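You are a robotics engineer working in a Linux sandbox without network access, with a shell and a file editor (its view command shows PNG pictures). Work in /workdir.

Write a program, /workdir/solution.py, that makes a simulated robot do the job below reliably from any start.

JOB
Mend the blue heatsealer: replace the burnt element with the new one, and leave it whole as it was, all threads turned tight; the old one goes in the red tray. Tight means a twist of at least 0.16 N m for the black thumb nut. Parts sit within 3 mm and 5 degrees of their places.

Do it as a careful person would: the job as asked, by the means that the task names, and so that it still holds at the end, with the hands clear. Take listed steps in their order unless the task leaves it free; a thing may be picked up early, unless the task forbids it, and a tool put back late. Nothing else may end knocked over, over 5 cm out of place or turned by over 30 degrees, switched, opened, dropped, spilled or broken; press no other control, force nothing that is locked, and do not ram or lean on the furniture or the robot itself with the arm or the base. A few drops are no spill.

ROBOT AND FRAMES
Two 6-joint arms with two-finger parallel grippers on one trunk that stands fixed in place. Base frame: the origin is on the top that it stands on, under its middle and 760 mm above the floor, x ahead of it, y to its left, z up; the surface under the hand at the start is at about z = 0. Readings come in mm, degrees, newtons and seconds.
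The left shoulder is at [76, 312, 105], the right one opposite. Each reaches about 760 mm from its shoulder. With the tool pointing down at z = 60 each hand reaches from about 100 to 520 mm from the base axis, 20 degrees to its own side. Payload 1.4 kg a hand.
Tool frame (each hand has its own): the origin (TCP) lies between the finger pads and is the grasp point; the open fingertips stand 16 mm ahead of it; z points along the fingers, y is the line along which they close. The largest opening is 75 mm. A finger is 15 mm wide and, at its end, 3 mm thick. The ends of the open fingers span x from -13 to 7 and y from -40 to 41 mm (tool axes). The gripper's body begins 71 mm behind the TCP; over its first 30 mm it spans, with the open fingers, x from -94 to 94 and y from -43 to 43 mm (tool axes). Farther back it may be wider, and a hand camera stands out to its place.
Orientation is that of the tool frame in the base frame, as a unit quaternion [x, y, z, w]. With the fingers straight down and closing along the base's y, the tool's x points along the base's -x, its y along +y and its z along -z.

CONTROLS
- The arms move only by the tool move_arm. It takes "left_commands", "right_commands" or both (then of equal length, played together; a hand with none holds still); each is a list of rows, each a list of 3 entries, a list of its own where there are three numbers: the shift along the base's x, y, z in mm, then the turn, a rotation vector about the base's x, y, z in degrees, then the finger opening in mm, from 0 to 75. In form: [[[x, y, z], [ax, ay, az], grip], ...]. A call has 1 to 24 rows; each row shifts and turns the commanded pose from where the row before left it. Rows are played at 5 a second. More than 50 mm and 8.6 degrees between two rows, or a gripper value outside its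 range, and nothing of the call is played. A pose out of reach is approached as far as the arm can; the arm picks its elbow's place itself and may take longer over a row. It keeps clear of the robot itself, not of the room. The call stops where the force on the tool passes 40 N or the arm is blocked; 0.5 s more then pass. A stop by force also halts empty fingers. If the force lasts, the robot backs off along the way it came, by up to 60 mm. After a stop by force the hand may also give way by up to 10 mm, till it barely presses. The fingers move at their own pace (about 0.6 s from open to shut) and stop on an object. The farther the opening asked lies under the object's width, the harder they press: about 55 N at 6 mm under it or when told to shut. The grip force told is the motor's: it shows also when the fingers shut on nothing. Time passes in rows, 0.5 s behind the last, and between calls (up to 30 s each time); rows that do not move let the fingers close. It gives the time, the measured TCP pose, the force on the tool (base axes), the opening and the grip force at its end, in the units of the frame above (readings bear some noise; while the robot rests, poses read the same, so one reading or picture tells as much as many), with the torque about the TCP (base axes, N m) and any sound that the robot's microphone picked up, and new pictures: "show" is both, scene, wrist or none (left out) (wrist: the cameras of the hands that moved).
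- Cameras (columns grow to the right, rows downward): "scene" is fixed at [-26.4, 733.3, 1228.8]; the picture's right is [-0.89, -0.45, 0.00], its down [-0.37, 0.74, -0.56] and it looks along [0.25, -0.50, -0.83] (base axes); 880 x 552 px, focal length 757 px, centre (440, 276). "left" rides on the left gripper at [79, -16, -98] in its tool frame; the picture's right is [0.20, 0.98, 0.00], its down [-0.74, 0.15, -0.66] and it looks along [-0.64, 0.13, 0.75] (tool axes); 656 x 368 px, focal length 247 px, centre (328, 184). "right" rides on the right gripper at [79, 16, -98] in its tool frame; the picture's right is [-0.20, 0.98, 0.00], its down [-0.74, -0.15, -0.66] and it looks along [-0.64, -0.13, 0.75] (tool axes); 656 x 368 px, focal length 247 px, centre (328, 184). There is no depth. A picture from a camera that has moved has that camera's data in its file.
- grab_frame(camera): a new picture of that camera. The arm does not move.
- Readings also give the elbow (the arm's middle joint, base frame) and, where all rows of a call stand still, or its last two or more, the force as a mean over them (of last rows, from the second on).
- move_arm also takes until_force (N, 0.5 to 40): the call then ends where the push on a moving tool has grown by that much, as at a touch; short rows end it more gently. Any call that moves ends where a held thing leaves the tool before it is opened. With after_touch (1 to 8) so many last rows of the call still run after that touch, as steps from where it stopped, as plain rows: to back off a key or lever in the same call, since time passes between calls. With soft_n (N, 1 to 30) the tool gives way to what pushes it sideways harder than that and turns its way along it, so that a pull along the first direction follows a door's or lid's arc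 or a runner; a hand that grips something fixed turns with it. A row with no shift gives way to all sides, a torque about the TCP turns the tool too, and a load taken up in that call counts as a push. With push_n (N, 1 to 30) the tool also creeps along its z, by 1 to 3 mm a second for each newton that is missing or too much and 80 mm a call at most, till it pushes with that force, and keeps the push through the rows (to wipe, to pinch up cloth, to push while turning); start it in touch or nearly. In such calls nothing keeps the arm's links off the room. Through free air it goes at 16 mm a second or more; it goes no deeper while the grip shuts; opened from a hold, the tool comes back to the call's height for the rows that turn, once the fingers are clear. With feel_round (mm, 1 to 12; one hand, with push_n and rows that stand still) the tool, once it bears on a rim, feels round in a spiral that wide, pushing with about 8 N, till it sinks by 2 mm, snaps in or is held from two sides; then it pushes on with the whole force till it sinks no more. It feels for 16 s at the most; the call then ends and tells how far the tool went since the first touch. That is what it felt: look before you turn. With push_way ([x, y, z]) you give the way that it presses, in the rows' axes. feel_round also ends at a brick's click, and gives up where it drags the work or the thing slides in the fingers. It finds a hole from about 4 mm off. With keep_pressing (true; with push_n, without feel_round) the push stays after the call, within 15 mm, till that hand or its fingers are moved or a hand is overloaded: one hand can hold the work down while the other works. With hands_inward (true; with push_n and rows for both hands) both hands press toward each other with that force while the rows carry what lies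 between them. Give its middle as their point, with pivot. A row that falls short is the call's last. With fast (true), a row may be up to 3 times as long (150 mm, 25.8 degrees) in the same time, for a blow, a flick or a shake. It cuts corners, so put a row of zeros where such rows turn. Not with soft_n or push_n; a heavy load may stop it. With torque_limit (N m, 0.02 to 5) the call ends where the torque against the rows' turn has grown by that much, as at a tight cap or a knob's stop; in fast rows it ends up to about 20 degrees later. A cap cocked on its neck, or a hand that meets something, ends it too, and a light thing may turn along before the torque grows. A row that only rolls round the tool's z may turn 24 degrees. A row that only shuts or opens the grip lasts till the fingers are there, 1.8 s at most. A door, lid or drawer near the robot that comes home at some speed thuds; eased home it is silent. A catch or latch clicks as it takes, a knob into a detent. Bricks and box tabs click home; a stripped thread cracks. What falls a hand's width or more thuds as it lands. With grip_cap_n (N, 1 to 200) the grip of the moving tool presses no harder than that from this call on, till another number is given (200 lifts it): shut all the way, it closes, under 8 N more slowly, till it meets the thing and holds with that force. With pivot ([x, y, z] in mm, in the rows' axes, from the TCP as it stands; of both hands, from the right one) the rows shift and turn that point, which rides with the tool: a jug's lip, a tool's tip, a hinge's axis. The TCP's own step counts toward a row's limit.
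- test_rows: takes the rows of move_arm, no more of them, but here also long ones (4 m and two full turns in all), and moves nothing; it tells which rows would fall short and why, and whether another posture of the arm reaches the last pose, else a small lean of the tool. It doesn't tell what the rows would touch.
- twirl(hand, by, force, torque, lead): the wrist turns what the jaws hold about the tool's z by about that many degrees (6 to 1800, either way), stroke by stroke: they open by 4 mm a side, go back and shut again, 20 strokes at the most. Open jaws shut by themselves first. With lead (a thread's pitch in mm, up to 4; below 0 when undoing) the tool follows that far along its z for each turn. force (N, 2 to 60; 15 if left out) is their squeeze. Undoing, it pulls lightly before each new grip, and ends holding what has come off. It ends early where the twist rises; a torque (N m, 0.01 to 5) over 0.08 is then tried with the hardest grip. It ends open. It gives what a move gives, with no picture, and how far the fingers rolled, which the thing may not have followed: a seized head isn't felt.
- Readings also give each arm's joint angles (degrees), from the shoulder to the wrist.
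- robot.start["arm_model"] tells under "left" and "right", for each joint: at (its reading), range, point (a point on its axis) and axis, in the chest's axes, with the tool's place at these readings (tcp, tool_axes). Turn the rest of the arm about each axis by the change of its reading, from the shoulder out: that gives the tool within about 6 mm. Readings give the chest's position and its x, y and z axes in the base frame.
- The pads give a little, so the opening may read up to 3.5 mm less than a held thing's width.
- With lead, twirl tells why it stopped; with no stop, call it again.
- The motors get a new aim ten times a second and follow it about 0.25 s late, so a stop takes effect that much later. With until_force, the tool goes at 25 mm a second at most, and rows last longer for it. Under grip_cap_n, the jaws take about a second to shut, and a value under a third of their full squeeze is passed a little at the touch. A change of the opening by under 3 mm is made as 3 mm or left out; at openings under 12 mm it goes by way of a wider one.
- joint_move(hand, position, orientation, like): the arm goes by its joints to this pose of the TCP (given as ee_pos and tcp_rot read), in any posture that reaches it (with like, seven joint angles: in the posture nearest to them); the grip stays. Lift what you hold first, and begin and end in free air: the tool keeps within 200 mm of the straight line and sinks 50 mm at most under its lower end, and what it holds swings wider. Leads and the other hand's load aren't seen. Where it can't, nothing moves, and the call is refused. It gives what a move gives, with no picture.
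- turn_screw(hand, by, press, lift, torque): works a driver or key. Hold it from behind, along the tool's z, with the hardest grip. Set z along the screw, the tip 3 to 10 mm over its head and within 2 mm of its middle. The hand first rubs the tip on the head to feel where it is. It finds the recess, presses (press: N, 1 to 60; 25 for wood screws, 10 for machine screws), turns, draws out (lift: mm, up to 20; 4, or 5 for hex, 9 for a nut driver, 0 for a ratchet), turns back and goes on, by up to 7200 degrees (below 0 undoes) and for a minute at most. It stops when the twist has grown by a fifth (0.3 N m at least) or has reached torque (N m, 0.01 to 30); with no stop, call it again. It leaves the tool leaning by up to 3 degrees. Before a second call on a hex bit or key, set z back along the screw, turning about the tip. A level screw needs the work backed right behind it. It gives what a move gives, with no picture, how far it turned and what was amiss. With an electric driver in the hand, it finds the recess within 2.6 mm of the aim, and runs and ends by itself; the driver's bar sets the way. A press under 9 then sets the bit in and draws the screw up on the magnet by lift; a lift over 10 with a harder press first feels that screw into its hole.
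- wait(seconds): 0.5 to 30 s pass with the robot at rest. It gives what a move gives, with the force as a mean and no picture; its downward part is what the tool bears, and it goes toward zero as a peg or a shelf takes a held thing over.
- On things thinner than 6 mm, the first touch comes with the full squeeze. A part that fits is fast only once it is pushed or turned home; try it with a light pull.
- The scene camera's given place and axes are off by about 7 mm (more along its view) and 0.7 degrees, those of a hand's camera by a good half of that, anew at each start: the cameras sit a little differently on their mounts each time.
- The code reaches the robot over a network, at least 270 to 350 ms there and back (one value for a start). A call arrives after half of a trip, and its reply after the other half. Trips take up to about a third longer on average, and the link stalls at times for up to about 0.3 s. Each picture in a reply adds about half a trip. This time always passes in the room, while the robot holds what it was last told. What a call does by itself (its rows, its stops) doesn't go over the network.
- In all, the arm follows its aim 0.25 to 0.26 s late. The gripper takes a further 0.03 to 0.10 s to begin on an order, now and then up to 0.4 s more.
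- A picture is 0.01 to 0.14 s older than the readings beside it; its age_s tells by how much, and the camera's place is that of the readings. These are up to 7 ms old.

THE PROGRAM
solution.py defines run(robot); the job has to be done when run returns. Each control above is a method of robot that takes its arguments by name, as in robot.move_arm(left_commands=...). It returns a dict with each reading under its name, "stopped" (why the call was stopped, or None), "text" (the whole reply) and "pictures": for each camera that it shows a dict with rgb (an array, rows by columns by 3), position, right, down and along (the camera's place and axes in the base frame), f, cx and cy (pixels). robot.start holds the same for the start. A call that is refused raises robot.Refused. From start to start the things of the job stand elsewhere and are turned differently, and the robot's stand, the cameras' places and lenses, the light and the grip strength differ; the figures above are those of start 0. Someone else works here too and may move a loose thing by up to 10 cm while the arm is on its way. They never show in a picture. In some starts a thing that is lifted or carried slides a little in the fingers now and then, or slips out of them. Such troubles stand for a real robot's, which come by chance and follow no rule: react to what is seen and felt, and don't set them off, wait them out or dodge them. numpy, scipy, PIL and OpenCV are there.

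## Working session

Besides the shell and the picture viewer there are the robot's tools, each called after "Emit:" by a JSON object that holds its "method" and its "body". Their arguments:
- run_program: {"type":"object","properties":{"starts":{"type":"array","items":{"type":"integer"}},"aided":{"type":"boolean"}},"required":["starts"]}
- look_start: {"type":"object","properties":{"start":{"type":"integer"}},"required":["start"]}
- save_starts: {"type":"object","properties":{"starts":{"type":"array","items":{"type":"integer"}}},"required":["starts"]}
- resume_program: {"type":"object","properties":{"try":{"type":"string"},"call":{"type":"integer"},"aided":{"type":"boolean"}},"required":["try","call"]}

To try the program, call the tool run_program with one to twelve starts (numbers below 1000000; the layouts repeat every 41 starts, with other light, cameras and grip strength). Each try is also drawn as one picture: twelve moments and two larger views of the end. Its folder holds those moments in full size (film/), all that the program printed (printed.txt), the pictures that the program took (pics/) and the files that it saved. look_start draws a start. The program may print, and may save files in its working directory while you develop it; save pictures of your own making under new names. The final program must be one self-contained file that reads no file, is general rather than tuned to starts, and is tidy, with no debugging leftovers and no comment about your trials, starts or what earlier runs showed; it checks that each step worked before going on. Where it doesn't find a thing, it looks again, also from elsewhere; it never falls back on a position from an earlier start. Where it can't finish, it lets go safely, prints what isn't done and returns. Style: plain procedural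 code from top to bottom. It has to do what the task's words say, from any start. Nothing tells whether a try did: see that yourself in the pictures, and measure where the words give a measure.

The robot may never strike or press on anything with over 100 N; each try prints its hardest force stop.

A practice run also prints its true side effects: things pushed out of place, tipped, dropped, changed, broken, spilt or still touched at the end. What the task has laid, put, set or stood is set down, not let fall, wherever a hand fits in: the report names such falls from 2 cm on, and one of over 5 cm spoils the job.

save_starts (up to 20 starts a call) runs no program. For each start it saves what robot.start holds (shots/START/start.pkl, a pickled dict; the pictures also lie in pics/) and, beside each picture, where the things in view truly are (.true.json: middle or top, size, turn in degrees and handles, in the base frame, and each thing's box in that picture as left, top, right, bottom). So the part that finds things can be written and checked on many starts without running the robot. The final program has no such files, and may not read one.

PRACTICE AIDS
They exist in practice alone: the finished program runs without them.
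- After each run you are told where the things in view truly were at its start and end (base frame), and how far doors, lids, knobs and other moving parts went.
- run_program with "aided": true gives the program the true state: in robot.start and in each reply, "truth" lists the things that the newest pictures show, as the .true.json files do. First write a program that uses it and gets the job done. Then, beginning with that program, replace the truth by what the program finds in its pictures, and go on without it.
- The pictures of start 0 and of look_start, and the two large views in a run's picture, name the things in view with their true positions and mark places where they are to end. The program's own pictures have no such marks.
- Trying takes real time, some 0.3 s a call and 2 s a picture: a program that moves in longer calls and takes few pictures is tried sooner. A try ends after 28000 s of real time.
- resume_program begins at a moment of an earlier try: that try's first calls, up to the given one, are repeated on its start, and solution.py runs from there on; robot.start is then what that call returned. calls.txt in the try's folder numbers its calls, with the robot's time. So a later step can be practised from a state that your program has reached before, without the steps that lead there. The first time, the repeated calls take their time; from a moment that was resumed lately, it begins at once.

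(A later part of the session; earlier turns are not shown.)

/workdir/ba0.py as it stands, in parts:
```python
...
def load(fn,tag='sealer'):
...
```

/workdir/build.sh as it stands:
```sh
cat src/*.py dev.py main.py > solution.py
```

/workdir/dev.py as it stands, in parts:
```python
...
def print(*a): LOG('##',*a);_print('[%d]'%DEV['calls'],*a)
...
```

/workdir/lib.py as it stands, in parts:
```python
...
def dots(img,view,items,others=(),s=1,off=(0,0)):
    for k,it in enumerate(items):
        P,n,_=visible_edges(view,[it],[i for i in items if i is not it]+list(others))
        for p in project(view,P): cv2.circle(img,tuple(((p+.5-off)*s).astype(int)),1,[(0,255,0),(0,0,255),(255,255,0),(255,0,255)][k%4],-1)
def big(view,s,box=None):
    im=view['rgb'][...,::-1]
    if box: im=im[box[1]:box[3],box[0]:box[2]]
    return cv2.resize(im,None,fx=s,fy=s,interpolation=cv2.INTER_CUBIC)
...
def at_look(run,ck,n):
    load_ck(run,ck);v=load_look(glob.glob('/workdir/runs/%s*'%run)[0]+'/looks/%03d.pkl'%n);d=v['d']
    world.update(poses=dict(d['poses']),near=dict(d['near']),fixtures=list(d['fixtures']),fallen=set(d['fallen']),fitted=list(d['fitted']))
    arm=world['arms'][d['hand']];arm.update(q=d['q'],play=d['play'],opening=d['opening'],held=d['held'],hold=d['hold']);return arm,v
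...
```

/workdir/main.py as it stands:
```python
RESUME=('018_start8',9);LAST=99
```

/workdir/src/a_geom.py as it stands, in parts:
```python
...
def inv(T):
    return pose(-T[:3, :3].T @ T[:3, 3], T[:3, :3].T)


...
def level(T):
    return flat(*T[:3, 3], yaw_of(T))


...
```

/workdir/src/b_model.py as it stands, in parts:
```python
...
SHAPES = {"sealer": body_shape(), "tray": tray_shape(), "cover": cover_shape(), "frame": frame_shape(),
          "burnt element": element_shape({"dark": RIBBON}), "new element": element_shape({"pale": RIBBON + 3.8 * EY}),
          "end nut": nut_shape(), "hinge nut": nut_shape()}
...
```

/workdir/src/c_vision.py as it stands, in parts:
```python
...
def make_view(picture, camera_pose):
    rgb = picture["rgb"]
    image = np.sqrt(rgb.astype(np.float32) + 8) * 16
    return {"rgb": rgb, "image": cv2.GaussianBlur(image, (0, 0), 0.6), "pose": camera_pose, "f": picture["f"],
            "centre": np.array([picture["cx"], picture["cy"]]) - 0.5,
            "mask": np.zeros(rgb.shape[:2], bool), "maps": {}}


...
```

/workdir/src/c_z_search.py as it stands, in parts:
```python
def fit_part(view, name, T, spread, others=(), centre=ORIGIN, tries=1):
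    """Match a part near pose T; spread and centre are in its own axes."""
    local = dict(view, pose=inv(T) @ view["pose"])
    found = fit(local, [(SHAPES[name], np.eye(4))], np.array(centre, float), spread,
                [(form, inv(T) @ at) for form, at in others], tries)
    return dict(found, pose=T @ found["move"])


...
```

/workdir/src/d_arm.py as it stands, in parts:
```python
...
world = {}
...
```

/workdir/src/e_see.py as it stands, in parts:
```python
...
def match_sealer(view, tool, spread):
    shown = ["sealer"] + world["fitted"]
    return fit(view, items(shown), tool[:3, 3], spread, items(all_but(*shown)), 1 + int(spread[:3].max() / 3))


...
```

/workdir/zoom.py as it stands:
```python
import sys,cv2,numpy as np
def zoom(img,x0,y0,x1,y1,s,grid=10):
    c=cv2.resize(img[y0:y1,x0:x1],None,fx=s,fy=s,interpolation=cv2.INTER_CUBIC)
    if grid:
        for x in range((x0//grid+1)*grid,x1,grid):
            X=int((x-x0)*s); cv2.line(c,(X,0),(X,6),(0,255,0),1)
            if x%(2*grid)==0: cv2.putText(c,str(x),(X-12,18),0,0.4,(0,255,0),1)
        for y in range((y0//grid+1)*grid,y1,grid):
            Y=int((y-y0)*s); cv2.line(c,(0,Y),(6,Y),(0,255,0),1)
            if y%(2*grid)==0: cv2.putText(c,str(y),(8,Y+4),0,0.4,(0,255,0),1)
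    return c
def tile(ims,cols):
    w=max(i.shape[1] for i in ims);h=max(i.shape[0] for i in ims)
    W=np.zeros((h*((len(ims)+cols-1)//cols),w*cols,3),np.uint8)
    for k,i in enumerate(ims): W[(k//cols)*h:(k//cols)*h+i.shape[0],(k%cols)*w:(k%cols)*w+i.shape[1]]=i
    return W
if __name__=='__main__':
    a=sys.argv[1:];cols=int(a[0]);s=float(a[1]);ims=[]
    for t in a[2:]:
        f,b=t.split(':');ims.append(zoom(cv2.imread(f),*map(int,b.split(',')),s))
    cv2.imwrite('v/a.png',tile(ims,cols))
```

```bash
cd /workdir && grep -v "sealer sp" runs/020_start8/log.txt | cut -c1-170 | grep -B19 -A1 "is tight"; echo "RESUME=None;LAST=99" > main.py; sh build.sh
```

```text
[404|819]       swing 114>-66 shut [ 0.8 -0.1  0.6  0.2] F [4.2 1.  2.1] M 0.02 o 24.4 {1 calls}
[405|822]       swing -66>114 open [ 1.   1.7 -0.  -0. ] F [1.3 0.4 1.2] M 0.01 o 34.4 {1 calls}
[407|827]       swing 114>-66 shut [ 1.2 -1.6 -0.1  0.2] F [ 0.7 -1.1  0.6] M 0.04 o 24.4 {1 calls}
[408|830]       swing -66>114 open [ 1.7  1.8  1.  -0. ] F [ 1.2 -0.8  0.2] M 0.00 o 34.4 {1 calls}
[411|836]       swing 114>-66 shut [ 0.8 -0.4 -0.3  0.4] F [-0.5 -0.6  0.4] M 0.04 o 24.4 {1 calls}
[412|839]       swing -66>114 open [1.5 1.2 0.4 0.1] F [-0.2  1.1 -0.5] M -0.03 o 34.2 {1 calls}
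[415|848]       swing 114>-66 shut [ 0.9 -0.8  0.1  0.1] F [-1.6 -0.9  0.8] M 0.02 o 24.4 {2 calls}
[416|851]       swing -66>114 open [ 1.3  1.  -0.2  0.2] F [0.  0.3 0.3] M 0.01 o 34.4 {1 calls}
[418|859]       swing 114>-66 shut [ 0.9 -0.6  1.   0.7] F [0.6 0.5 4.3] M 0.12 o 24.4 {2 calls}
[419|863]       swing -66>114 open [-0.   0.2 -1.5 -0.1] F [0.8 0.1 0.6] M -0.02 o 34.2 {1 calls}
[420|865]    <stopped in row 5 (right hand): the torque grew by the amount asked; the commanded pose is now the measured one>
[420|865]       swing 114>-66 shut [ -0.2   0.3  -0.2 163.4] F [0.6 0.2 0.6] M 0.00 o 24.4 {1 calls}
[421|866]       swing 98>94 shut [-0.   0.1 -0.1  1.8] F [0.2 0.1 1. ] M 0.22 o 24.4 {1 calls}
[422|867]       swing 94>90 shut [-0.   0.1 -0.1  2. ] F [ 0.2 -1.2 -2.9] M 0.31 o 24.4 {1 calls}
[423|868]       swing 90>86 shut [ 0.1  0.  -0.2  2.5] F [-0.7  1.2 -2.4] M 0.32 o 24.4 {1 calls}
[424|870]       swing 86>82 shut [ 0.   0.1 -0.3  2.9] F [-2.4  0.3 -2.1] M 0.35 o 24.4 {1 calls}
[425|871]       swing 82>78 shut [ 0.2  0.  -0.3  3. ] F [-0.9  0.2 -2.4] M 0.41 o 24.4 {1 calls}
[426|872]       swing 78>81 shut [-0.3  0.5 -1.4 -0.4] F [ 0.8 -2.3 -4.1] M 0.26 o 24.4 {1 calls}
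[429|876]     check end nut True 0.91 n55 (-115.3 0.2 66.1|-0.6 0.3 -90.5) [([255.0, 124.0, 8.0], -91.0, 0), ([350.0, -176.0, 73.0], -51.0, 0)]
[429|876] ## the end nut is tight at a reading of 0.38 N m
[429|876] == checkpoint 10 call 429 look 87
--
[514|1044]       swing -71>49 open [ 2.9 -2.3  1.5  0.2] F [0.8 0.4 0.1] M -0.04 o 34.6 {1 calls}
[518|1050]       swing 49>-71 shut [-0.2 -1.1  1.3  0.5] F [0.1 1.1 0.6] M 0.04 o 24.6 {1 calls}
[519|1053]       swing -71>49 open [ 2.3 -1.8 -0.5 -0.2] F [ 1.2 -0.3  1.4] M 0.01 o 34.4 {1 calls}
[521|1057]       swing 49>-71 shut [-0.5 -0.6 -0.8  0.3] F [-1.1  0.2  1.2] M 0.03 o 24.6 {1 calls}
[522|1060]       swing -71>49 open [ 0.5 -0.1 -2.1  0.1] F [ 0.4  0.4 -1.4] M -0.02 o 34.4 {1 calls}
[524|1064]       swing 49>-71 shut [-0.3 -0.9 -0.6  0.4] F [-0.8  0.5  0.2] M 0.04 o 24.6 {1 calls}
[525|1067]       swing -71>49 open [ 1.4 -0.4 -0.5 -0.2] F [-0.3 -0.1  0.1] M -0.02 o 34.4 {1 calls}
[526|1072]       swing 49>-71 shut [-0.2 -1.   0.6  0.2] F [0.2 0.7 1. ] M 0.06 o 24.4 {1 calls}
[527|1075]       swing -71>49 open [ 0.2 -1.1 -1.  -0. ] F [ 1.  -0.9 -0.8] M -0.03 o 34.4 {1 calls}
[528|1080]       swing 49>-71 shut [-0.5 -0.5  0.6  0.7] F [ 1.1 -0.8  1.9] M 0.10 o 24.4 {1 calls}
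[529|1082]       swing -71>49 open [ 1.8 -1.3 -1.   0.1] F [ 0.5 -0.7  0.3] M 0.01 o 34.4 {1 calls}
[531|1090]       swing 49>-71 shut [ 0.7 -3.6 -0.3  5.4] F [-2.3 -1.4 -0.2] M 0.85 o 24.8 {1 calls}
[532|1092]       swing -71>49 open [ 1.7 -1.2 -0.7  0.1] F [ 0.6 -0.9 -0.1] M 0.00 o 33.6 {1 calls}
[534|1095]    <stopped in row 3 (left hand): the torque grew by the amount asked; the commanded pose is now the measured one>
[534|1095]       swing 49>-71 shut [ -0.1  -0.6  -0.  117.1] F [0.3 0.7 1.7] M -0.49 o 24.6 {1 calls}
[535|1096]       swing 46>42 shut [ 0.1 -0.8  0.   3.7] F [-0.2  1.  -0.5] M 0.15 o 24.6 {1 calls}
[536|1097]       swing 42>38 shut [-0.4 -1.3 -0.   5.9] F [-0.9 -1.3  0. ] M 0.58 o 24.6 {1 calls}
[537|1098]       swing 38>41 shut [-0.  -1.  -1.   2.8] F [-2.4  0.9 -0.1] M 0.07 o 24.6 {1 calls}
[540|1102]     check hinge nut True 0.96 n59 (113.2 0.5 65.7|-0.1 0.6 -90.5) [([350.0, 52.0, 73.0], -128.0, 0), ([350.0, -176.0, 73.0], -51.0, 0)]
[540|1102] ## the hinge nut is tight at a reading of 0.36 N m
[540|1102] == checkpoint 11 call 540 look 100
```

Emit:
{"method": "run_program", "body": {"starts": [0,4,6,18,22,1,2,3,5,7,9,10], "aided": true}}

```text
start 0: the program ran to its end; ended at 1701 s after 1197 calls; force stops 0; side effects: element is still touched; picture: runs/021_start0/film.png
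truly, at the start (base frame, mm): element middle [260.0, -130.0, 18.0], turned -90.0 degrees; brown element cover middle [400.0, 38.0, 65.0], turned -90.0 degrees; clamp frame middle [400.0, 38.0, 68.0], turned -90.0 degrees; black thumb nut middle [400.0, 152.0, 73.0], turned -90.0 degrees; black thumb nut middle [400.0, -76.0, 73.0], turned -90.0 degrees; burnt element middle [400.0, 38.0, 64.0], turned -90.0 degrees; scrap tray top [440.0, -270.0, 4.0], turned 0.0 degrees; red tray middle [440.0, -270.0, 11.0], turned 0.0 degrees; blue heatsealer middle [394.0, 154.0, 167.0], turned -90.0 degrees; filled white mailer middle [427.0, 841.0, 23.0], turned 90.0 degrees
truly, at the end (base frame, mm): element middle [400.0, 39.0, 64.0], turned -90.0 degrees; brown element cover middle [299.0, 78.0, 5.0], turned -90.0 degrees; clamp frame middle [231.0, 132.0, 6.0], turned -90.0 degrees; black thumb nut middle [303.0, 226.0, 8.0], turned -90.0 degrees; black thumb nut middle [388.0, -151.0, 8.0], turned -134.0 degrees; burnt element middle [441.0, -271.0, 8.0], turned 180.0 degrees; scrap tray top [441.0, -272.0, 4.0], turned 0.0 degrees; blue heatsealer middle [394.0, 154.0, 167.0], turned -90.0 degrees; red tray middle [441.0, -272.0, 11.0], turned 0.0 degrees; leaflet middle [738.0, 10.0, 133.0], turned -96.0 degrees; filled white mailer middle [427.0, 841.0, 23.0], turned 90.0 degrees
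[422] trouble: the right hand cannot reach where it has to
[487] trouble: the new element does not sit right
[697] trouble: the new element does not go on
[910] trouble: the new element does not go on
[1147] trouble: the new element does not go on
[1197] Traceback (most recent call last):
  File "solution.py", line 1775, in run
    if not persist(step,world['arms'][hand],name): print('NOT DONE',index);break
           ~~~~~~~^^^^^^^^^^^^^^^^^^^^^^^^^^^^^^^
  File "solution.py", line 1765, in persist
    checkpoint(str(i));LOG('=====',STEPS[i][0]);return _persist(step,arm,name)
                                                       ~~~~~~~~^^^^^^^^^^^^^^^
  File "solution.py", line 1670, in persist
    step(arm, name)
    ~~~~^^^^^^^^^^^
  File "solution.py", line 1614, in put_on
    ease_in(arm, seat)
    ~~~~~~~^^^^^^^^^^^
  File "solution.py", line 1388, in ease_in
    if all(sink(arm, seat, start, end) for start, end in zip(stages, stages[1:]) if start != end):
       ~~~^^^^^^^^^^^^^^^^^^^^^^^^^^^^^^^^^^^^^^^^^^^^^^^^^^^^^^^^^^^^^^^^^^^^^^^^^^^^^^^^^^^^^^^
  File "solution.py", line 1388, in <genexpr>
    if all(sink(arm, seat, start, end) for start, end in zip(stages, stages[1:]) if start != end):
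           ~~~~^^^^^^^^^^^^^^^^^^^^^^^
  File "solution.py", line 1743, in g
    r=f(*a,**k);m=after(r,b,*a,**k)
  File "solution.py", line 1365, in sink
    creep(arm, over_seat(name, seat, EZ * near, EZ * far), 0.9, 3)
    ~~~~~^^^^^^^^^^^^^^^^^^^^^^^^^^^^^^^^^^^^^^^^^^^^^^^^^^^^^^^^^
  File "solution.py", line 1743, in g
    r=f(*a,**k);m=after(r,b,*a,**k)
  File "solution.py", line 1354, in creep
    return settle(arm, T @ inv(arm["hold"]), within, 0.9, ends, rounds)
  File "solution.py", line 760, in settle
    send(arm, [arm["q"] + arm["sag"] + lag + 0.7 * np.clip(way, -2, 2)])
    ~~~~^^^^^^^^^^^^^^^^^^^^^^^^^^^^^^^^^^^^^^^^^^^^^^^^^^^^^^^^^^^^^^^^
  File "solution.py", line 685, in send
    reply = world["robot"].move_arm(**{arm["hand"] + "_commands": rows}, **options)
  File "solution.py", line 1728, in g
    assert DEV['last'].get('time',0)<CAP,'time cap'
           ^^^^^^^^^^^^^^^^^^^^^^^^^^^^^
AssertionError: time cap

start 4: the program ran to its end; ended at 1164 s after 651 calls; force stops 0; side effects: none; picture: runs/021_start4/film.png
truly, at the start (base frame, mm): element middle [260.0, -80.0, 18.0], turned -90.0 degrees; brown element cover middle [400.0, 88.0, 65.0], turned -90.0 degrees; clamp frame middle [400.0, 88.0, 68.0], turned -90.0 degrees; black thumb nut middle [400.0, 202.0, 73.0], turned -90.0 degrees; black thumb nut middle [400.0, -26.0, 73.0], turned -90.0 degrees; burnt element middle [400.0, 88.0, 64.0], turned -90.0 degrees; scrap tray top [440.0, -220.0, 4.0], turned 0.0 degrees; blue heatsealer middle [394.0, 204.0, 167.0], turned -90.0 degrees; red tray middle [440.0, -220.0, 11.0], turned 0.0 degrees; leaflet middle [732.0, 31.0, 133.0], turned -102.0 degrees
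truly, at the end (base frame, mm): element middle [401.0, 88.0, 64.0], turned -90.0 degrees; brown element cover middle [400.0, 89.0, 65.0], turned -90.0 degrees; clamp frame middle [401.0, 88.0, 68.0], turned -90.0 degrees; black thumb nut middle [400.0, 202.0, 73.0], turned -66.0 degrees; black thumb nut middle [400.0, -26.0, 73.0], turned 175.0 degrees; burnt element middle [439.0, -221.0, 8.0], turned 180.0 degrees; scrap tray top [440.0, -220.0, 4.0], turned 0.0 degrees; red tray middle [440.0, -220.0, 11.0], turned 0.0 degrees; blue heatsealer middle [394.0, 203.0, 167.0], turned -90.0 degrees; filled white mailer middle [427.0, 891.0, 23.0], turned 90.0 degrees
[539] the end nut is tight at a reading of 0.36 N m
[650] the hinge nut is tight at a reading of 0.34 N m
[651] ALL DONE

start 6: the program ran to its end; ended at 1120 s after 600 calls; force stops 0; side effects: none; picture: runs/021_start6/film.png
truly, at the start (base frame, mm): element middle [210.0, -130.0, 18.0], turned -90.0 degrees; brown element cover middle [350.0, 38.0, 65.0], turned -90.0 degrees; clamp frame middle [350.0, 38.0, 68.0], turned -90.0 degrees; black thumb nut middle [350.0, 152.0, 73.0], turned -90.0 degrees; black thumb nut middle [350.0, -76.0, 73.0], turned -90.0 degrees; burnt element middle [350.0, 38.0, 64.0], turned -90.0 degrees; scrap tray top [390.0, -270.0, 4.0], turned 0.0 degrees; red tray middle [390.0, -270.0, 11.0], turned 0.0 degrees; blue heatsealer middle [344.0, 154.0, 167.0], turned -90.0 degrees; leaflet middle [554.0, 16.0, 133.0], turned -91.0 degrees; bead basin middle [726.0, 406.0, 36.0], turned -84.0 degrees
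truly, at the end (base frame, mm): element middle [350.0, 39.0, 64.0], turned -90.0 degrees; brown element cover middle [350.0, 39.0, 65.0], turned -89.0 degrees; clamp frame middle [349.0, 39.0, 68.0], turned -90.0 degrees; black thumb nut middle [350.0, 152.0, 73.0], turned -62.0 degrees; black thumb nut middle [350.0, -76.0, 73.0], turned -44.0 degrees; burnt element middle [390.0, -271.0, 8.0], turned 180.0 degrees; scrap tray top [390.0, -270.0, 4.0], turned 0.0 degrees; red tray middle [390.0, -270.0, 11.0], turned 0.0 degrees; filled white mailer middle [377.0, 841.0, 23.0], turned 90.0 degrees; blue heatsealer middle [344.0, 154.0, 167.0], turned -90.0 degrees
[484] the end nut is tight at a reading of 0.36 N m
[598] the hinge nut is tight at a reading of 0.36 N m
[600] ALL DONE

start 18: the program ran to its end; ended at 1165 s after 610 calls; force stops 0; side effects: none; picture: runs/021_start18/film.png
truly, at the start (base frame, mm): element middle [210.0, -180.0, 18.0], turned -90.0 degrees; brown element cover middle [350.0, -12.0, 65.0], turned -90.0 degrees; clamp frame middle [350.0, -12.0, 68.0], turned -90.0 degrees; black thumb nut middle [350.0, 102.0, 73.0], turned -90.0 degrees; black thumb nut middle [350.0, -126.0, 73.0], turned -90.0 degrees; burnt element middle [350.0, -12.0, 64.0], turned -90.0 degrees; scrap tray top [390.0, -320.0, 4.0], turned 0.0 degrees; red tray middle [390.0, -320.0, 11.0], turned 0.0 degrees; blue heatsealer middle [344.0, 104.0, 167.0], turned -90.0 degrees; leaflet middle [644.0, -76.0, 133.0], turned -94.0 degrees; bead basin middle [726.0, 356.0, 36.0], turned -84.0 degrees; bag of mixed beads middle [726.0, 356.0, 20.0], turned 90.0 degrees
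truly, at the end (base frame, mm): element middle [350.0, -11.0, 64.0], turned -90.0 degrees; brown element cover middle [350.0, -11.0, 65.0], turned -90.0 degrees; clamp frame middle [351.0, -11.0, 68.0], turned -90.0 degrees; black thumb nut middle [350.0, 102.0, 73.0], turned -77.0 degrees; black thumb nut middle [350.0, -126.0, 73.0], turned -42.0 degrees; burnt element middle [390.0, -319.0, 8.0], turned 180.0 degrees; scrap tray top [390.0, -320.0, 4.0], turned 0.0 degrees; red tray middle [390.0, -320.0, 11.0], turned 0.0 degrees; filled white mailer middle [377.0, 791.0, 23.0], turned 90.0 degrees
[478] the end nut is tight at a reading of 0.36 N m
[608] the hinge nut is tight at a reading of 0.40 N m
[610] ALL DONE

start 22: the program ran to its end; ended at 1462 s after 888 calls; force stops 0; side effects: none; picture: runs/021_start22/film.png
truly, at the start (base frame, mm): element middle [210.0, -80.0, 18.0], turned -90.0 degrees; brown element cover middle [350.0, 88.0, 65.0], turned -90.0 degrees; clamp frame middle [350.0, 88.0, 68.0], turned -90.0 degrees; black thumb nut middle [350.0, 202.0, 73.0], turned -90.0 degrees; black thumb nut middle [350.0, -26.0, 73.0], turned -90.0 degrees; burnt element middle [350.0, 88.0, 64.0], turned -90.0 degrees; scrap tray top [390.0, -220.0, 4.0], turned 0.0 degrees; red tray middle [390.0, -220.0, 11.0], turned 0.0 degrees; blue heatsealer middle [344.0, 204.0, 167.0], turned -90.0 degrees; bead basin middle [726.0, 456.0, 36.0], turned -84.0 degrees; bag of mixed beads middle [726.0, 456.0, 20.0], turned 90.0 degrees; leaflet middle [681.0, 31.0, 133.0], turned -89.0 degrees; bag of mixed beads middle [737.0, 474.0, 55.0], turned 140.0 degrees
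truly, at the end (base frame, mm): element middle [351.0, 89.0, 64.0], turned -90.0 degrees; brown element cover middle [351.0, 88.0, 65.0], turned -90.0 degrees; clamp frame middle [351.0, 88.0, 68.0], turned -90.0 degrees; black thumb nut middle [350.0, 202.0, 73.0], turned -58.0 degrees; black thumb nut middle [350.0, -26.0, 73.0], turned -178.0 degrees; burnt element middle [390.0, -222.0, 8.0], turned 180.0 degrees; scrap tray top [390.0, -220.0, 4.0], turned 0.0 degrees; red tray middle [390.0, -220.0, 11.0], turned 0.0 degrees; blue heatsealer middle [344.0, 204.0, 167.0], turned -90.0 degrees; filled white mailer middle [377.0, 891.0, 23.0], turned 90.0 degrees
[413] trouble: the cover does not go on
[580] trouble: the cover does not go on
[783] the end nut is tight at a reading of 0.36 N m
[886] the hinge nut is tight at a reading of 0.35 N m
[888] ALL DONE

start 1: the program ran to its end; ended at 1179 s after 641 calls; force stops 0; side effects: none; picture: runs/021_start1/film.png
truly, at the start (base frame, mm): element middle [260.0, -130.0, 18.0], turned -90.0 degrees; brown element cover middle [400.0, 38.0, 65.0], turned -90.0 degrees; clamp frame middle [400.0, 38.0, 68.0], turned -90.0 degrees; black thumb nut middle [400.0, 152.0, 73.0], turned -90.0 degrees; black thumb nut middle [400.0, -76.0, 73.0], turned -90.0 degrees; burnt element middle [400.0, 38.0, 64.0], turned -90.0 degrees; scrap tray top [440.0, -270.0, 4.0], turned 0.0 degrees; red tray middle [440.0, -270.0, 11.0], turned 0.0 degrees; leaflet middle [594.0, 18.0, 133.0], turned -94.0 degrees; blue heatsealer middle [394.0, 154.0, 167.0], turned -90.0 degrees; filled white mailer middle [427.0, 841.0, 23.0], turned 90.0 degrees
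truly, at the end (base frame, mm): element middle [401.0, 39.0, 64.0], turned -90.0 degrees; brown element cover middle [401.0, 39.0, 65.0], turned -90.0 degrees; clamp frame middle [401.0, 37.0, 68.0], turned -90.0 degrees; black thumb nut middle [400.0, 152.0, 73.0], turned -41.0 degrees; black thumb nut middle [401.0, -76.0, 73.0], turned -48.0 degrees; burnt element middle [440.0, -270.0, 8.0], turned 180.0 degrees; scrap tray top [440.0, -270.0, 4.0], turned 0.0 degrees; red tray middle [440.0, -270.0, 11.0], turned 0.0 degrees; blue heatsealer middle [394.0, 153.0, 167.0], turned -90.0 degrees
[148] trouble: the hinge nut slipped out of the fingers
[513] the end nut is tight at a reading of 0.34 N m
[639] the hinge nut is tight at a reading of 0.36 N m
[641] ALL DONE

start 2: the program ran to its end; ended at 1172 s after 645 calls; force stops 0; side effects: none; picture: runs/021_start2/film.png
truly, at the start (base frame, mm): element middle [260.0, -130.0, 18.0], turned -90.0 degrees; brown element cover middle [400.0, 38.0, 65.0], turned -90.0 degrees; clamp frame middle [400.0, 38.0, 68.0], turned -90.0 degrees; black thumb nut middle [400.0, 152.0, 73.0], turned -90.0 degrees; black thumb nut middle [400.0, -76.0, 73.0], turned -90.0 degrees; burnt element middle [400.0, 38.0, 64.0], turned -90.0 degrees; scrap tray top [440.0, -270.0, 4.0], turned 0.0 degrees; red tray middle [440.0, -270.0, 11.0], turned 0.0 degrees; leaflet middle [594.0, 11.0, 133.0], turned -82.0 degrees; blue heatsealer middle [394.0, 154.0, 167.0], turned -90.0 degrees; filled white mailer middle [427.0, 841.0, 23.0], turned 90.0 degrees
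truly, at the end (base frame, mm): element middle [400.0, 37.0, 64.0], turned -90.0 degrees; brown element cover middle [400.0, 38.0, 65.0], turned -90.0 degrees; clamp frame middle [400.0, 37.0, 68.0], turned -90.0 degrees; black thumb nut middle [400.0, 152.0, 73.0], turned -62.0 degrees; black thumb nut middle [400.0, -76.0, 73.0], turned -129.0 degrees; burnt element middle [440.0, -269.0, 8.0], turned -180.0 degrees; scrap tray top [440.0, -270.0, 4.0], turned 0.0 degrees; red tray middle [440.0, -270.0, 11.0], turned 0.0 degrees; filled white mailer middle [427.0, 841.0, 23.0], turned 90.0 degrees; blue heatsealer middle [394.0, 153.0, 167.0], turned -90.0 degrees
[497] the end nut is tight at a reading of 0.35 N m
[643] the hinge nut is tight at a reading of 0.39 N m
[645] ALL DONE

start 3: the program ran to its end; ended at 1220 s after 642 calls; force stops 0; side effects: none; picture: runs/021_start3/film.png
truly, at the start (base frame, mm): element middle [260.0, -130.0, 18.0], turned -90.0 degrees; brown element cover middle [400.0, 38.0, 65.0], turned -90.0 degrees; clamp frame middle [400.0, 38.0, 68.0], turned -90.0 degrees; black thumb nut middle [400.0, 152.0, 73.0], turned -90.0 degrees; black thumb nut middle [400.0, -76.0, 73.0], turned -90.0 degrees; burnt element middle [400.0, 38.0, 64.0], turned -90.0 degrees; scrap tray top [440.0, -270.0, 4.0], turned 0.0 degrees; red tray middle [440.0, -270.0, 11.0], turned 0.0 degrees; blue heatsealer middle [394.0, 154.0, 167.0], turned -90.0 degrees; leaflet middle [687.0, 21.0, 133.0], turned -87.0 degrees; filled white mailer middle [427.0, 841.0, 23.0], turned 90.0 degrees
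truly, at the end (base frame, mm): element middle [400.0, 38.0, 64.0], turned -90.0 degrees; brown element cover middle [401.0, 39.0, 65.0], turned -90.0 degrees; clamp frame middle [401.0, 37.0, 68.0], turned -90.0 degrees; black thumb nut middle [400.0, 152.0, 73.0], turned -165.0 degrees; black thumb nut middle [400.0, -76.0, 73.0], turned -131.0 degrees; burnt element middle [440.0, -270.0, 8.0], turned 180.0 degrees; scrap tray top [440.0, -270.0, 4.0], turned 0.0 degrees; red tray middle [440.0, -270.0, 11.0], turned 0.0 degrees; filled white mailer middle [427.0, 841.0, 23.0], turned 90.0 degrees
[524] the end nut is tight at a reading of 0.34 N m
[537] trouble: the hinge nut slipped out of the fingers
[640] the hinge nut is tight at a reading of 0.34 N m
[642] ALL DONE

start 5: the program ran to its end; ended at 1268 s after 675 calls; force stops 0; side effects: none; picture: runs/021_start5/film.png
truly, at the start (base frame, mm): element middle [260.0, -130.0, 18.0], turned -90.0 degrees; brown element cover middle [400.0, 38.0, 65.0], turned -90.0 degrees; clamp frame middle [400.0, 38.0, 68.0], turned -90.0 degrees; black thumb nut middle [400.0, 152.0, 73.0], turned -90.0 degrees; black thumb nut middle [400.0, -76.0, 73.0], turned -90.0 degrees; burnt element middle [400.0, 38.0, 64.0], turned -90.0 degrees; scrap tray top [440.0, -270.0, 4.0], turned 0.0 degrees; red tray middle [440.0, -270.0, 11.0], turned 0.0 degrees; blue heatsealer middle [394.0, 154.0, 167.0], turned -90.0 degrees; leaflet middle [722.0, -49.0, 133.0], turned -98.0 degrees; filled white mailer middle [427.0, 841.0, 23.0], turned 90.0 degrees
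truly, at the end (base frame, mm): element middle [400.0, 38.0, 64.0], turned -90.0 degrees; brown element cover middle [399.0, 38.0, 65.0], turned -90.0 degrees; clamp frame middle [400.0, 38.0, 68.0], turned -90.0 degrees; black thumb nut middle [400.0, 152.0, 73.0], turned -178.0 degrees; black thumb nut middle [400.0, -76.0, 73.0], turned -151.0 degrees; burnt element middle [438.0, -270.0, 8.0], turned -180.0 degrees; scrap tray top [440.0, -270.0, 4.0], turned 0.0 degrees; red tray middle [440.0, -270.0, 11.0], turned 0.0 degrees; filled white mailer middle [427.0, 841.0, 23.0], turned 90.0 degrees; blue heatsealer middle [394.0, 153.0, 167.0], turned -90.0 degrees
[149] trouble: the hinge nut slipped out of the fingers
[335] trouble: the frame slipped out of the fingers
[535] the end nut is tight at a reading of 0.36 N m
[673] the hinge nut is tight at a reading of 0.35 N m
[675] ALL DONE

start 7: the program ran to its end; ended at 1477 s after 995 calls; force stops 0; side effects: none; picture: runs/021_start7/film.png
truly, at the start (base frame, mm): element middle [260.0, -130.0, 18.0], turned -90.0 degrees; brown element cover middle [400.0, 38.0, 65.0], turned -90.0 degrees; clamp frame middle [400.0, 38.0, 68.0], turned -90.0 degrees; black thumb nut middle [400.0, 152.0, 73.0], turned -90.0 degrees; black thumb nut middle [400.0, -76.0, 73.0], turned -90.0 degrees; burnt element middle [400.0, 38.0, 64.0], turned -90.0 degrees; scrap tray top [440.0, -270.0, 4.0], turned 0.0 degrees; red tray middle [440.0, -270.0, 11.0], turned 0.0 degrees; blue heatsealer middle [394.0, 154.0, 167.0], turned -90.0 degrees; leaflet middle [642.0, 30.0, 133.0], turned -94.0 degrees; filled white mailer middle [427.0, 841.0, 23.0], turned 90.0 degrees
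truly, at the end (base frame, mm): element middle [400.0, 39.0, 64.0], turned -90.0 degrees; brown element cover middle [299.0, 78.0, 5.0], turned -90.0 degrees; clamp frame middle [232.0, 134.0, 6.0], turned -90.0 degrees; black thumb nut middle [304.0, 225.0, 8.0], turned -178.0 degrees; black thumb nut middle [388.0, -154.0, 8.0], turned -136.0 degrees; burnt element middle [442.0, -274.0, 8.0], turned 180.0 degrees; scrap tray top [441.0, -272.0, 4.0], turned 0.0 degrees; blue heatsealer middle [394.0, 154.0, 167.0], turned -90.0 degrees; leaflet middle [642.0, 30.0, 133.0], turned -94.0 degrees; red tray middle [441.0, -272.0, 11.0], turned 0.0 degrees; filled white mailer middle [427.0, 841.0, 23.0], turned 90.0 degrees
[411] trouble: the right hand cannot reach where it has to
[435] trouble: the new element slipped out of the fingers
[507] trouble: the new element does not sit right
[605] trouble: the right hand cannot reach where it has to
[661] trouble: the new element does not sit right
[851] trouble: the new element does not go on
[994] trouble: the new element does not sit right
[995] trouble: the right hand cannot reach where it has to
[995] NOT DONE 6

start 9: the program ran to its end; ended at 1390 s after 797 calls; force stops 0; side effects: none; picture: runs/021_start9/film.png
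truly, at the start (base frame, mm): element middle [210.0, -230.0, 18.0], turned -90.0 degrees; brown element cover middle [350.0, -62.0, 65.0], turned -90.0 degrees; clamp frame middle [350.0, -62.0, 68.0], turned -90.0 degrees; black thumb nut middle [350.0, 52.0, 73.0], turned -90.0 degrees; black thumb nut middle [350.0, -176.0, 73.0], turned -90.0 degrees; burnt element middle [350.0, -62.0, 64.0], turned -90.0 degrees; scrap tray top [390.0, -370.0, 4.0], turned 0.0 degrees; red tray middle [390.0, -370.0, 11.0], turned 0.0 degrees; leaflet middle [647.0, -144.0, 133.0], turned -93.0 degrees; blue heatsealer middle [344.0, 54.0, 167.0], turned -90.0 degrees; bead basin middle [726.0, 306.0, 36.0], turned -84.0 degrees; bag of mixed beads middle [726.0, 306.0, 20.0], turned 90.0 degrees; bag of mixed beads middle [737.0, 324.0, 55.0], turned 140.0 degrees; cream flask middle [722.0, 472.0, 73.0], turned 90.0 degrees
truly, at the end (base frame, mm): element middle [350.0, -61.0, 64.0], turned -90.0 degrees; brown element cover middle [350.0, -61.0, 65.0], turned -90.0 degrees; clamp frame middle [350.0, -62.0, 68.0], turned -90.0 degrees; black thumb nut middle [350.0, 52.0, 73.0], turned -43.0 degrees; black thumb nut middle [350.0, -176.0, 73.0], turned -33.0 degrees; burnt element middle [392.0, -371.0, 8.0], turned -180.0 degrees; scrap tray top [390.0, -370.0, 4.0], turned 0.0 degrees; red tray middle [390.0, -370.0, 11.0], turned 0.0 degrees; filled white mailer middle [377.0, 741.0, 23.0], turned 90.0 degrees; blue heatsealer middle [344.0, 53.0, 167.0], turned -90.0 degrees
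[514] the end nut is tight at a reading of 0.40 N m
[655] trouble: the hinge nut does not go on
[795] the hinge nut is tight at a reading of 0.34 N m
[797] ALL DONE

start 10: the program ran to its end; ended at 1119 s after 570 calls; force stops 0; side effects: none; picture: runs/021_start10/film.png
truly, at the start (base frame, mm): element middle [260.0, -130.0, 18.0], turned -90.0 degrees; brown element cover middle [400.0, 38.0, 65.0], turned -90.0 degrees; clamp frame middle [400.0, 38.0, 68.0], turned -90.0 degrees; black thumb nut middle [400.0, 152.0, 73.0], turned -90.0 degrees; black thumb nut middle [400.0, -76.0, 73.0], turned -90.0 degrees; burnt element middle [400.0, 38.0, 64.0], turned -90.0 degrees; scrap tray top [440.0, -270.0, 4.0], turned 0.0 degrees; red tray middle [440.0, -270.0, 11.0], turned 0.0 degrees; blue heatsealer middle [394.0, 154.0, 167.0], turned -90.0 degrees; leaflet middle [727.0, -52.0, 133.0], turned -103.0 degrees; filled white mailer middle [427.0, 841.0, 23.0], turned 90.0 degrees
truly, at the end (base frame, mm): element middle [399.0, 38.0, 64.0], turned -90.0 degrees; brown element cover middle [399.0, 39.0, 65.0], turned -90.0 degrees; clamp frame middle [400.0, 39.0, 68.0], turned -90.0 degrees; black thumb nut middle [400.0, 152.0, 73.0], turned -141.0 degrees; black thumb nut middle [399.0, -76.0, 73.0], turned -128.0 degrees; burnt element middle [440.0, -270.0, 8.0], turned 180.0 degrees; scrap tray top [440.0, -270.0, 4.0], turned 0.0 degrees; red tray middle [440.0, -270.0, 11.0], turned 0.0 degrees; filled white mailer middle [427.0, 841.0, 23.0], turned 90.0 degrees; blue heatsealer middle [394.0, 153.0, 167.0], turned -90.0 degrees
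[462] the end nut is tight at a reading of 0.35 N m
[568] the hinge nut is tight at a reading of 0.35 N m
[570] ALL DONE
```

```bash
cd /workdir; for s in 0 7; do awk '/===== fit the new element/,0' runs/021_start$s/log.txt | grep -v "creep\|sealer sp" | cut -c1-170 | head -42; echo; done
```

```text
[229|497] ===== fit the new element
[229|497]   grip new element x -45 pitch 20 at (-167.9 140.0 14.8|0.2 0.2 -0.1)
[229|497]   plan 4
[231|504]     check new element True 0.85 n189 (-168.9 140.4 15.8|0.4 0.1 -0.1) [([260.0, -130.0, 18.0], -90.0, 0)]
[233|507]     check new element True 0.89 n192 (-169.2 140.3 15.8|0.1 0.2 -0.1) [([260.0, -130.0, 18.0], -90.0, 0)]
[239|515]     held new element 0.78 n93 (-169.6 140.6 24.1|-0.1 -0.1 0.3) slid [-0.   0.1  1.3 -0.   0.   0.4] [([260.0, -130.0, 25.0], -90.0, 0)]
[239|515]   took new element opening 10.9 {8 calls}
[241|523]   carried to (0.0 0.0 78.0|0.0 0.0 0.0) at (0.7 1.7 85.7|0.1 -0.0 0.3) {2 calls}
[243|526]     held new element 0.72 n89 (-1.1 0.4 78.3|-0.0 -1.9 -0.1) slid [-0.7 -0.   0.6 -0.1 -0.  -0.1] [([400.0, 38.0, 80.0], -90.0, 2)]
[245|529]     held new element 0.77 n92 (-0.6 -0.2 77.6|-0.1 -2.1 -0.0) slid [ 0.  -0.  -0.  -0.1 -0.  -0. ] [([400.0, 38.0, 79.0], -90.0, 2)]
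[257|543]     held new element 0.80 n95 (-1.1 0.8 68.2|0.1 -2.0 0.0) slid [-0.5  0.2  0.7 -0.  -0.   0. ] [([399.0, 38.0, 69.0], -90.0, 2)]
[257|543]   sink (6.5, 13.5) True {10 calls}
[263|550]     held new element 0.73 n88 (-1.0 0.4 67.0|0.2 -0.1 -0.3) slid [-0.2  0.1  0.2 -0.1 -0.  -0. ] [([400.0, 39.0, 68.0], -90.0, 1)]
[263|550]   sink (6.5, 6.5) True {6 calls}
[273|562]     held new element 0.70 n86 (-1.4 -0.0 62.7|-0.3 -0.0 -0.2) slid [-0.2 -0.1 -0.1 -0.1 -0.  -0.1] [([400.0, 39.0, 64.0], -90.0, 0)]
[280|570]     held new element 0.67 n84 (-1.2 -0.1 62.4|-0.0 0.1 -0.1) slid [ 0.1 -0.  -0.2 -0.1 -0.  -0. ] [([400.0, 39.0, 64.0], -90.0, 0)]
[287|579]     held new element 0.68 n85 (-1.5 -0.1 62.8|-0.3 -0.0 -0.2) slid [-0.2  0.1  0.3 -0.1 -0.   0. ] [([400.0, 39.0, 64.0], -90.0, 0)]
[299|593]   sink (0.0, 0.0) False {36 calls}
[301|596]     held new element 0.76 n93 (-0.8 -0.4 75.9|0.1 -1.5 -0.0) slid [ 0.5 -0.1 -0.4 -0.  -0.  -0. ] [([401.0, 39.0, 77.0], -90.0, 1)]
[308|605]     held new element 0.71 n88 (-0.1 0.4 78.1|-0.0 -2.2 0.0) slid [-0.3  0.1  0.4 -0.1 -0.  -0. ] [([400.0, 40.0, 79.0], -90.0, 2)]
[320|619]     held new element 0.82 n96 (2.6 0.6 75.9|-0.4 -2.6 0.5) slid [ 2.1  0.3 -0.5  0.   0.   0.4] [([400.0, 40.0, 76.0], -90.0, 0)]
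[344|646]   sink (6.5, 13.5) False {34 calls}
[346|649]     held new element 0.80 n89 (1.0 0.4 79.0|0.4 -2.0 0.2) slid [0.3 0.3 0.5 0.  0.  0.3] [([400.0, 38.0, 78.0], -91.0, 2)]
[361|667]     held new element 0.79 n88 (0.8 -0.4 78.4|-0.4 -2.5 0.4) slid [-0.5  0.1  0.6  0.   0.   0.1] [([401.0, 39.0, 77.0], -91.0, 1)]
[385|694]     held new element 0.75 n88 (-0.1 -0.9 76.1|-0.6 -2.6 -0.1) slid [-1.  -0.1  0.3 -0.1 -0.  -0.2] [([402.0, 39.0, 75.0], -91.0, 0)]
[389|700]     held new element 0.89 n103 (-0.4 -0.5 72.6|-0.2 -5.9 -0.2) slid [ 0.4 -0.1  2.7  0.  -3.6 -0. ] [([401.0, 38.0, 71.0], -91.0, 3)]
[393|704]     held new element 0.87 n102 (-0.2 -0.6 72.7|0.2 -5.6 -0.3) slid [ 0.  -0.1  2.1  0.  -2.9 -0.1] [([401.0, 38.0, 71.0], -91.0, 3)]
[397|710]     held new element 0.86 n106 (-0.6 -0.6 71.9|-0.1 -5.7 -0.4) slid [-0.2 -0.1  2.7  0.  -3.2 -0.1] [([401.0, 38.0, 70.0], -91.0, 4)]
[401|715]     held new element 0.80 n109 (-1.7 -1.3 69.2|-0.2 -2.5 -0.8) slid [-1.2 -0.7 -0.3 -0.  -0.  -0.7] [([401.0, 38.0, 70.0], -91.0, 4)]
[401|715]   sink (6.5, 13.5) True {26 calls} {4s cpu}
[411|727]     held new element 0.72 n100 (-1.9 0.3 64.6|-0.0 0.4 -0.4) slid [-0.3 -0.2 -0.2 -0.1 -0.  -0.3] [([400.0, 38.0, 67.0], -90.0, 2)]
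[411|727]   sink (6.5, 6.5) True {10 calls}
[421|738]     held new element 0.86 n114 (0.1 0.3 61.4|-0.3 0.1 0.1) slid [ 1.6 -0.1 -1.6 -0.   0.   0.3] [([399.0, 39.0, 64.0], -90.0, 0)]
[421|738]   sink (0.0, 0.0) True {10 calls}
[422|741] ## trouble: the right hand cannot reach where it has to
[424|744]   grip new element x -45 pitch 20 at (0.1 0.3 61.4|-0.3 0.1 0.1)
[426|746]     check new element True 0.87 n184 (-0.8 0.3 62.0|-0.4 0.5 0.1) [([399.0, 39.0, 64.0], -90.0, 0)]
[428|749]     check new element True 0.78 n175 (-1.1 0.3 62.0|-1.1 0.3 0.1) [([399.0, 39.0, 64.0], -90.0, 0)]
[435|758]     held new element 0.73 n92 (-1.5 0.3 71.8|-0.1 -0.0 0.4) slid [-0.5 -0.1  1.2  0.  -0.  -0. ] [([400.0, 38.0, 73.0], -90.0, 0)]
[435|758]   took new element opening 10.9 {9 calls}
[436|761]   carried to (0.0 0.0 78.0|0.0 0.0 0.0) at (-0.5 0.2 83.1|0.2 -0.1 -0.2) {1 calls}
[438|763]     held new element 0.74 n94 (-0.1 1.4 77.4|0.5 -1.7 0.1) slid [ 0.4  0.  -0.1 -0.1 -0.   0.1] [([399.0, 40.0, 78.0], -90.0, 1)]

[223|477] ===== fit the new element
[223|477]   grip new element x -45 pitch 20 at (-168.0 142.1 16.5|0.4 0.0 -0.2)
[223|477]   plan 4
[225|484]     check new element True 0.75 n182 (-169.8 140.4 16.2|-0.1 0.0 0.0) [([260.0, -130.0, 18.0], -90.0, 0)]
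[227|486]     check new element True 0.84 n187 (-170.5 140.6 16.2|-0.4 0.3 -0.1) [([260.0, -130.0, 18.0], -90.0, 0)]
[238|500]     held new element 0.83 n91 (-168.5 139.5 26.0|-0.1 -0.1 -0.0) slid [ 0.9 -0.1  1.4 -0.   0.   0.1] [([261.0, -128.0, 27.0], -90.0, 0)]
[238|500]   took new element opening 10.9 {13 calls}
[240|508]   carried to (0.0 0.0 78.0|0.0 0.0 0.0) at (-0.5 1.0 86.6|0.2 -0.1 0.0) {2 calls}
[242|510]     held new element 0.74 n84 (-2.3 -0.1 77.2|0.7 -1.4 -0.4) slid [-0.7 -0.   0.5  0.1 -0.  -0.2] [([400.0, 37.0, 79.0], -90.0, 1)]
[247|516]     held new element 0.73 n83 (-0.9 -0.2 76.9|-0.0 -2.1 -0.1) slid [-0.1 -0.   0.1 -0.  -0.  -0.1] [([400.0, 38.0, 79.0], -90.0, 2)]
[263|534]     held new element 0.75 n89 (-1.3 0.7 70.1|0.1 -2.1 -0.1) slid [-0.2  0.   0.3 -0.  -0.  -0.1] [([399.0, 38.0, 71.0], -90.0, 2)]
[263|534]   sink (6.5, 13.5) True {10 calls}
[270|542]     held new element 0.77 n89 (-1.3 0.1 65.7|0.1 0.4 0.0) slid [-0.2  0.   0.2 -0.  -0.   0. ] [([400.0, 39.0, 67.0], -90.0, 1)]
[270|542]   sink (6.5, 6.5) True {7 calls}
[280|554]     held new element 0.71 n85 (-1.7 0.4 63.0|-0.1 -0.1 -0.1) slid [-0.4  0.   0.4 -0.1 -0.  -0. ] [([400.0, 39.0, 64.0], -90.0, 0)]
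[296|571]     held new element 0.68 n80 (-1.8 0.3 63.4|-0.5 -0.2 -0.1) slid [-0.2  0.1  0.4 -0.1 -0.   0. ] [([400.0, 39.0, 64.0], -90.0, 0)]
[305|582]   sink (0.0, 0.0) False {35 calls}
[307|585]     held new element 0.73 n86 (-1.2 -0.1 76.7|0.2 -1.3 -0.1) slid [ 0.4 -0.2 -0.5 -0.1 -0.  -0. ] [([400.0, 39.0, 78.0], -90.0, 1)]
[313|592]     held new element 0.72 n87 (-0.5 -0.7 77.2|0.3 -1.9 -0.1) slid [ 0.3 -0.1 -0.3  0.  -0.  -0. ] [([401.0, 39.0, 79.0], -90.0, 2)]
[330|612]     held new element 0.78 n83 (2.4 0.1 75.7|-0.5 -2.6 0.4) slid [ 2.4  0.4 -0.5 -0.1  0.   0.4] [([401.0, 40.0, 76.0], -90.0, 0)]
[354|638]   sink (6.5, 13.5) False {34 calls}
[356|641]     held new element 0.79 n84 (0.6 -1.3 79.4|0.3 -2.2 0.2) slid [0.6 0.3 0.2 0.  0.  0.3] [([402.0, 37.0, 79.0], -91.0, 1)]
[363|649]     held new element 0.83 n87 (0.2 -0.3 78.1|-0.1 -2.3 -0.0) slid [-0.2  0.1  0.2  0.   0.   0. ] [([401.0, 37.0, 77.0], -91.0, 1)]
[383|672]     held new element 0.76 n82 (-0.9 -0.9 74.7|-0.2 -2.8 -0.4) slid [-2.3 -0.   1.3 -0.  -0.  -0.3] [([402.0, 38.0, 74.0], -91.0, 1)]
[387|677]     held new element 0.77 n86 (-1.1 -0.8 73.2|-0.1 -4.4 -0.3) slid [-0.   0.   1.9 -0.1 -2.1 -0. ] [([402.0, 38.0, 72.0], -91.0, 3)]
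[391|682]     held new element 0.79 n88 (-0.8 -0.6 73.9|0.1 -5.0 -0.2) slid [ 0.2  0.   2.  -0.1 -2.2 -0. ] [([402.0, 38.0, 72.0], -91.0, 3)]
[395|686]     held new element 0.84 n97 (-0.6 -0.9 73.1|-0.2 -5.0 -0.3) slid [ 0.2 -0.   2.  -0.1 -2.9  0.1] [([402.0, 38.0, 72.0], -91.0, 3)]
[399|691]     held new element 0.90 n98 (-0.3 -0.9 73.2|-0.3 -5.5 -0.2) slid [ 0.5 -0.1  2.1 -0.1 -3.  -0.1] [([402.0, 38.0, 71.0], -91.0, 3)]
[403|696]     held new element 0.86 n100 (-0.2 -0.9 72.9|-0.7 -5.5 -0.2) slid [ 0.1 -0.1  2.2 -0.  -2.9 -0. ] [([402.0, 38.0, 71.0], -91.0, 3)]
[407|701]     held new element 0.85 n104 (-0.2 -0.9 73.0|-0.2 -5.8 -0.2) slid [ 0.2 -0.1  2.7 -0.1 -3.3 -0.1] [([402.0, 38.0, 71.0], -91.0, 3)]
[411|706]     held new element 0.83 n105 (-0.3 -1.1 71.9|-0.5 -4.7 -0.4) slid [-0.2 -0.1  1.2 -0.1 -2.3 -0.1] [([402.0, 38.0, 71.0], -91.0, 3)]
[411|706] ## trouble: the right hand cannot reach where it has to
[413|715]   carried to (-170.0 185.0 0.3|0.0 0.0 0.0) at (-168.7 186.1 20.6|0.3 -0.2 0.0) {2 calls}
[414|716]     held new element 0.82 n105 (-168.1 186.5 21.2|0.2 -0.4 0.1) slid [-0.   0.2  0.4 -0.1  0.   0.1] [([215.0, -128.0, 18.0], -90.0, 1)]
[419|725]    TRUTH moved element [215.0, -128.0, 18.0] [216.0, -128.0, 4.0] -90.0
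[419|725]     check new element True 0.79 n178 (-167.9 185.2 7.2|-0.4 -0.5 -0.1) [([216.0, -128.0, 4.0], -90.0, 0)]
[419|725]   grip new element x -45 pitch 20 at (-167.9 185.2 7.2|-0.4 -0.5 -0.1)
[421|728]     check new element True 0.82 n172 (-169.3 185.5 7.4|-1.1 -1.0 -0.0) [([216.0, -128.0, 4.0], -90.0, 0)]
[423|731]     check new element True 0.80 n174 (-169.7 186.2 7.4|-1.7 -1.3 -0.1) [([216.0, -128.0, 4.0], -90.0, 0)]
[435|745]    <stopped in row 3 (right hand): the held thing left the tool; the commanded pose is now the measured one>
[435|745] ## trouble: the new element slipped out of the fingers
[437|748]   plan 4
```

```bash
cd /workdir && cat > t4.py <<'E'
from lib import *
import re
D=[]
for run in sorted(glob.glob('runs/021_*')):
    run=run[5:];k=0
    for f in sorted(glob.glob('runs/%s/looks/*.pkl'%run)):
        d=pickle.load(open(f,'rb'));t=[t for t in d['truth'] or [] if t['name']=='element']
        if not t or 'new element' not in d['poses'] or 'cover' in d['fitted'] or d['hand']!='right': continue
        t=t[0];tool=d['pose']@inv(d['mount'])
        if np.linalg.norm(tool[:3,3]-t['centre'])>85 or t['tilt']>0 or t['centre'][2] not in (18,64,4): continue
        if t['centre'][2]==18 and d['held']: continue
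        if d['held'] not in (None,'new element'): continue
        D.append((run,int(f[-7:-4]),t['centre'][2]-4,bool(d['held'])));k+=1
        if k>6: break
out=[]
for run,n,z,held in D:
    arm,v=at_look(run,6,n)
    f=match_sealer(v,v['pose']@inv(v['d']['mount']),np.array([2,2,2,.5,.5,.5]))
    if f['share']>.68: v['pose']=inv(f['move'])@v['pose']
    T=level(world['poses']['new element']);T[2,3]=z
    out.append(dict(run=run,n=n,held=held,T=T,rgb=v['rgb'],mask=v['mask'],pose=v['pose'],f=v['f'],S=world['poses']['sealer']))
pickle.dump(out,open('el.pkl','wb'));print(len(out))
ims=[]
for run in ('021_start7','021_start10'):
    o=[o for o in out if o['run']==run and o['held']][0];v=make_view(dict(rgb=o['rgb'],f=o['f'],cx=328,cy=184),o['pose']);v['mask']=o['mask']
    r=fit_part(v,'new element',o['T'],[3,1,.01,.01,.01,.5])
    box=(270,35,370,165);im=big(v,7,box).copy();dots(im,v,[(SHAPES['new element'],r['pose'])],s=7,off=box[:2]);ims.append(im)
cv2.imwrite('v/a.png',tile(ims,2))
E
python t4.py
```

```text
65
```

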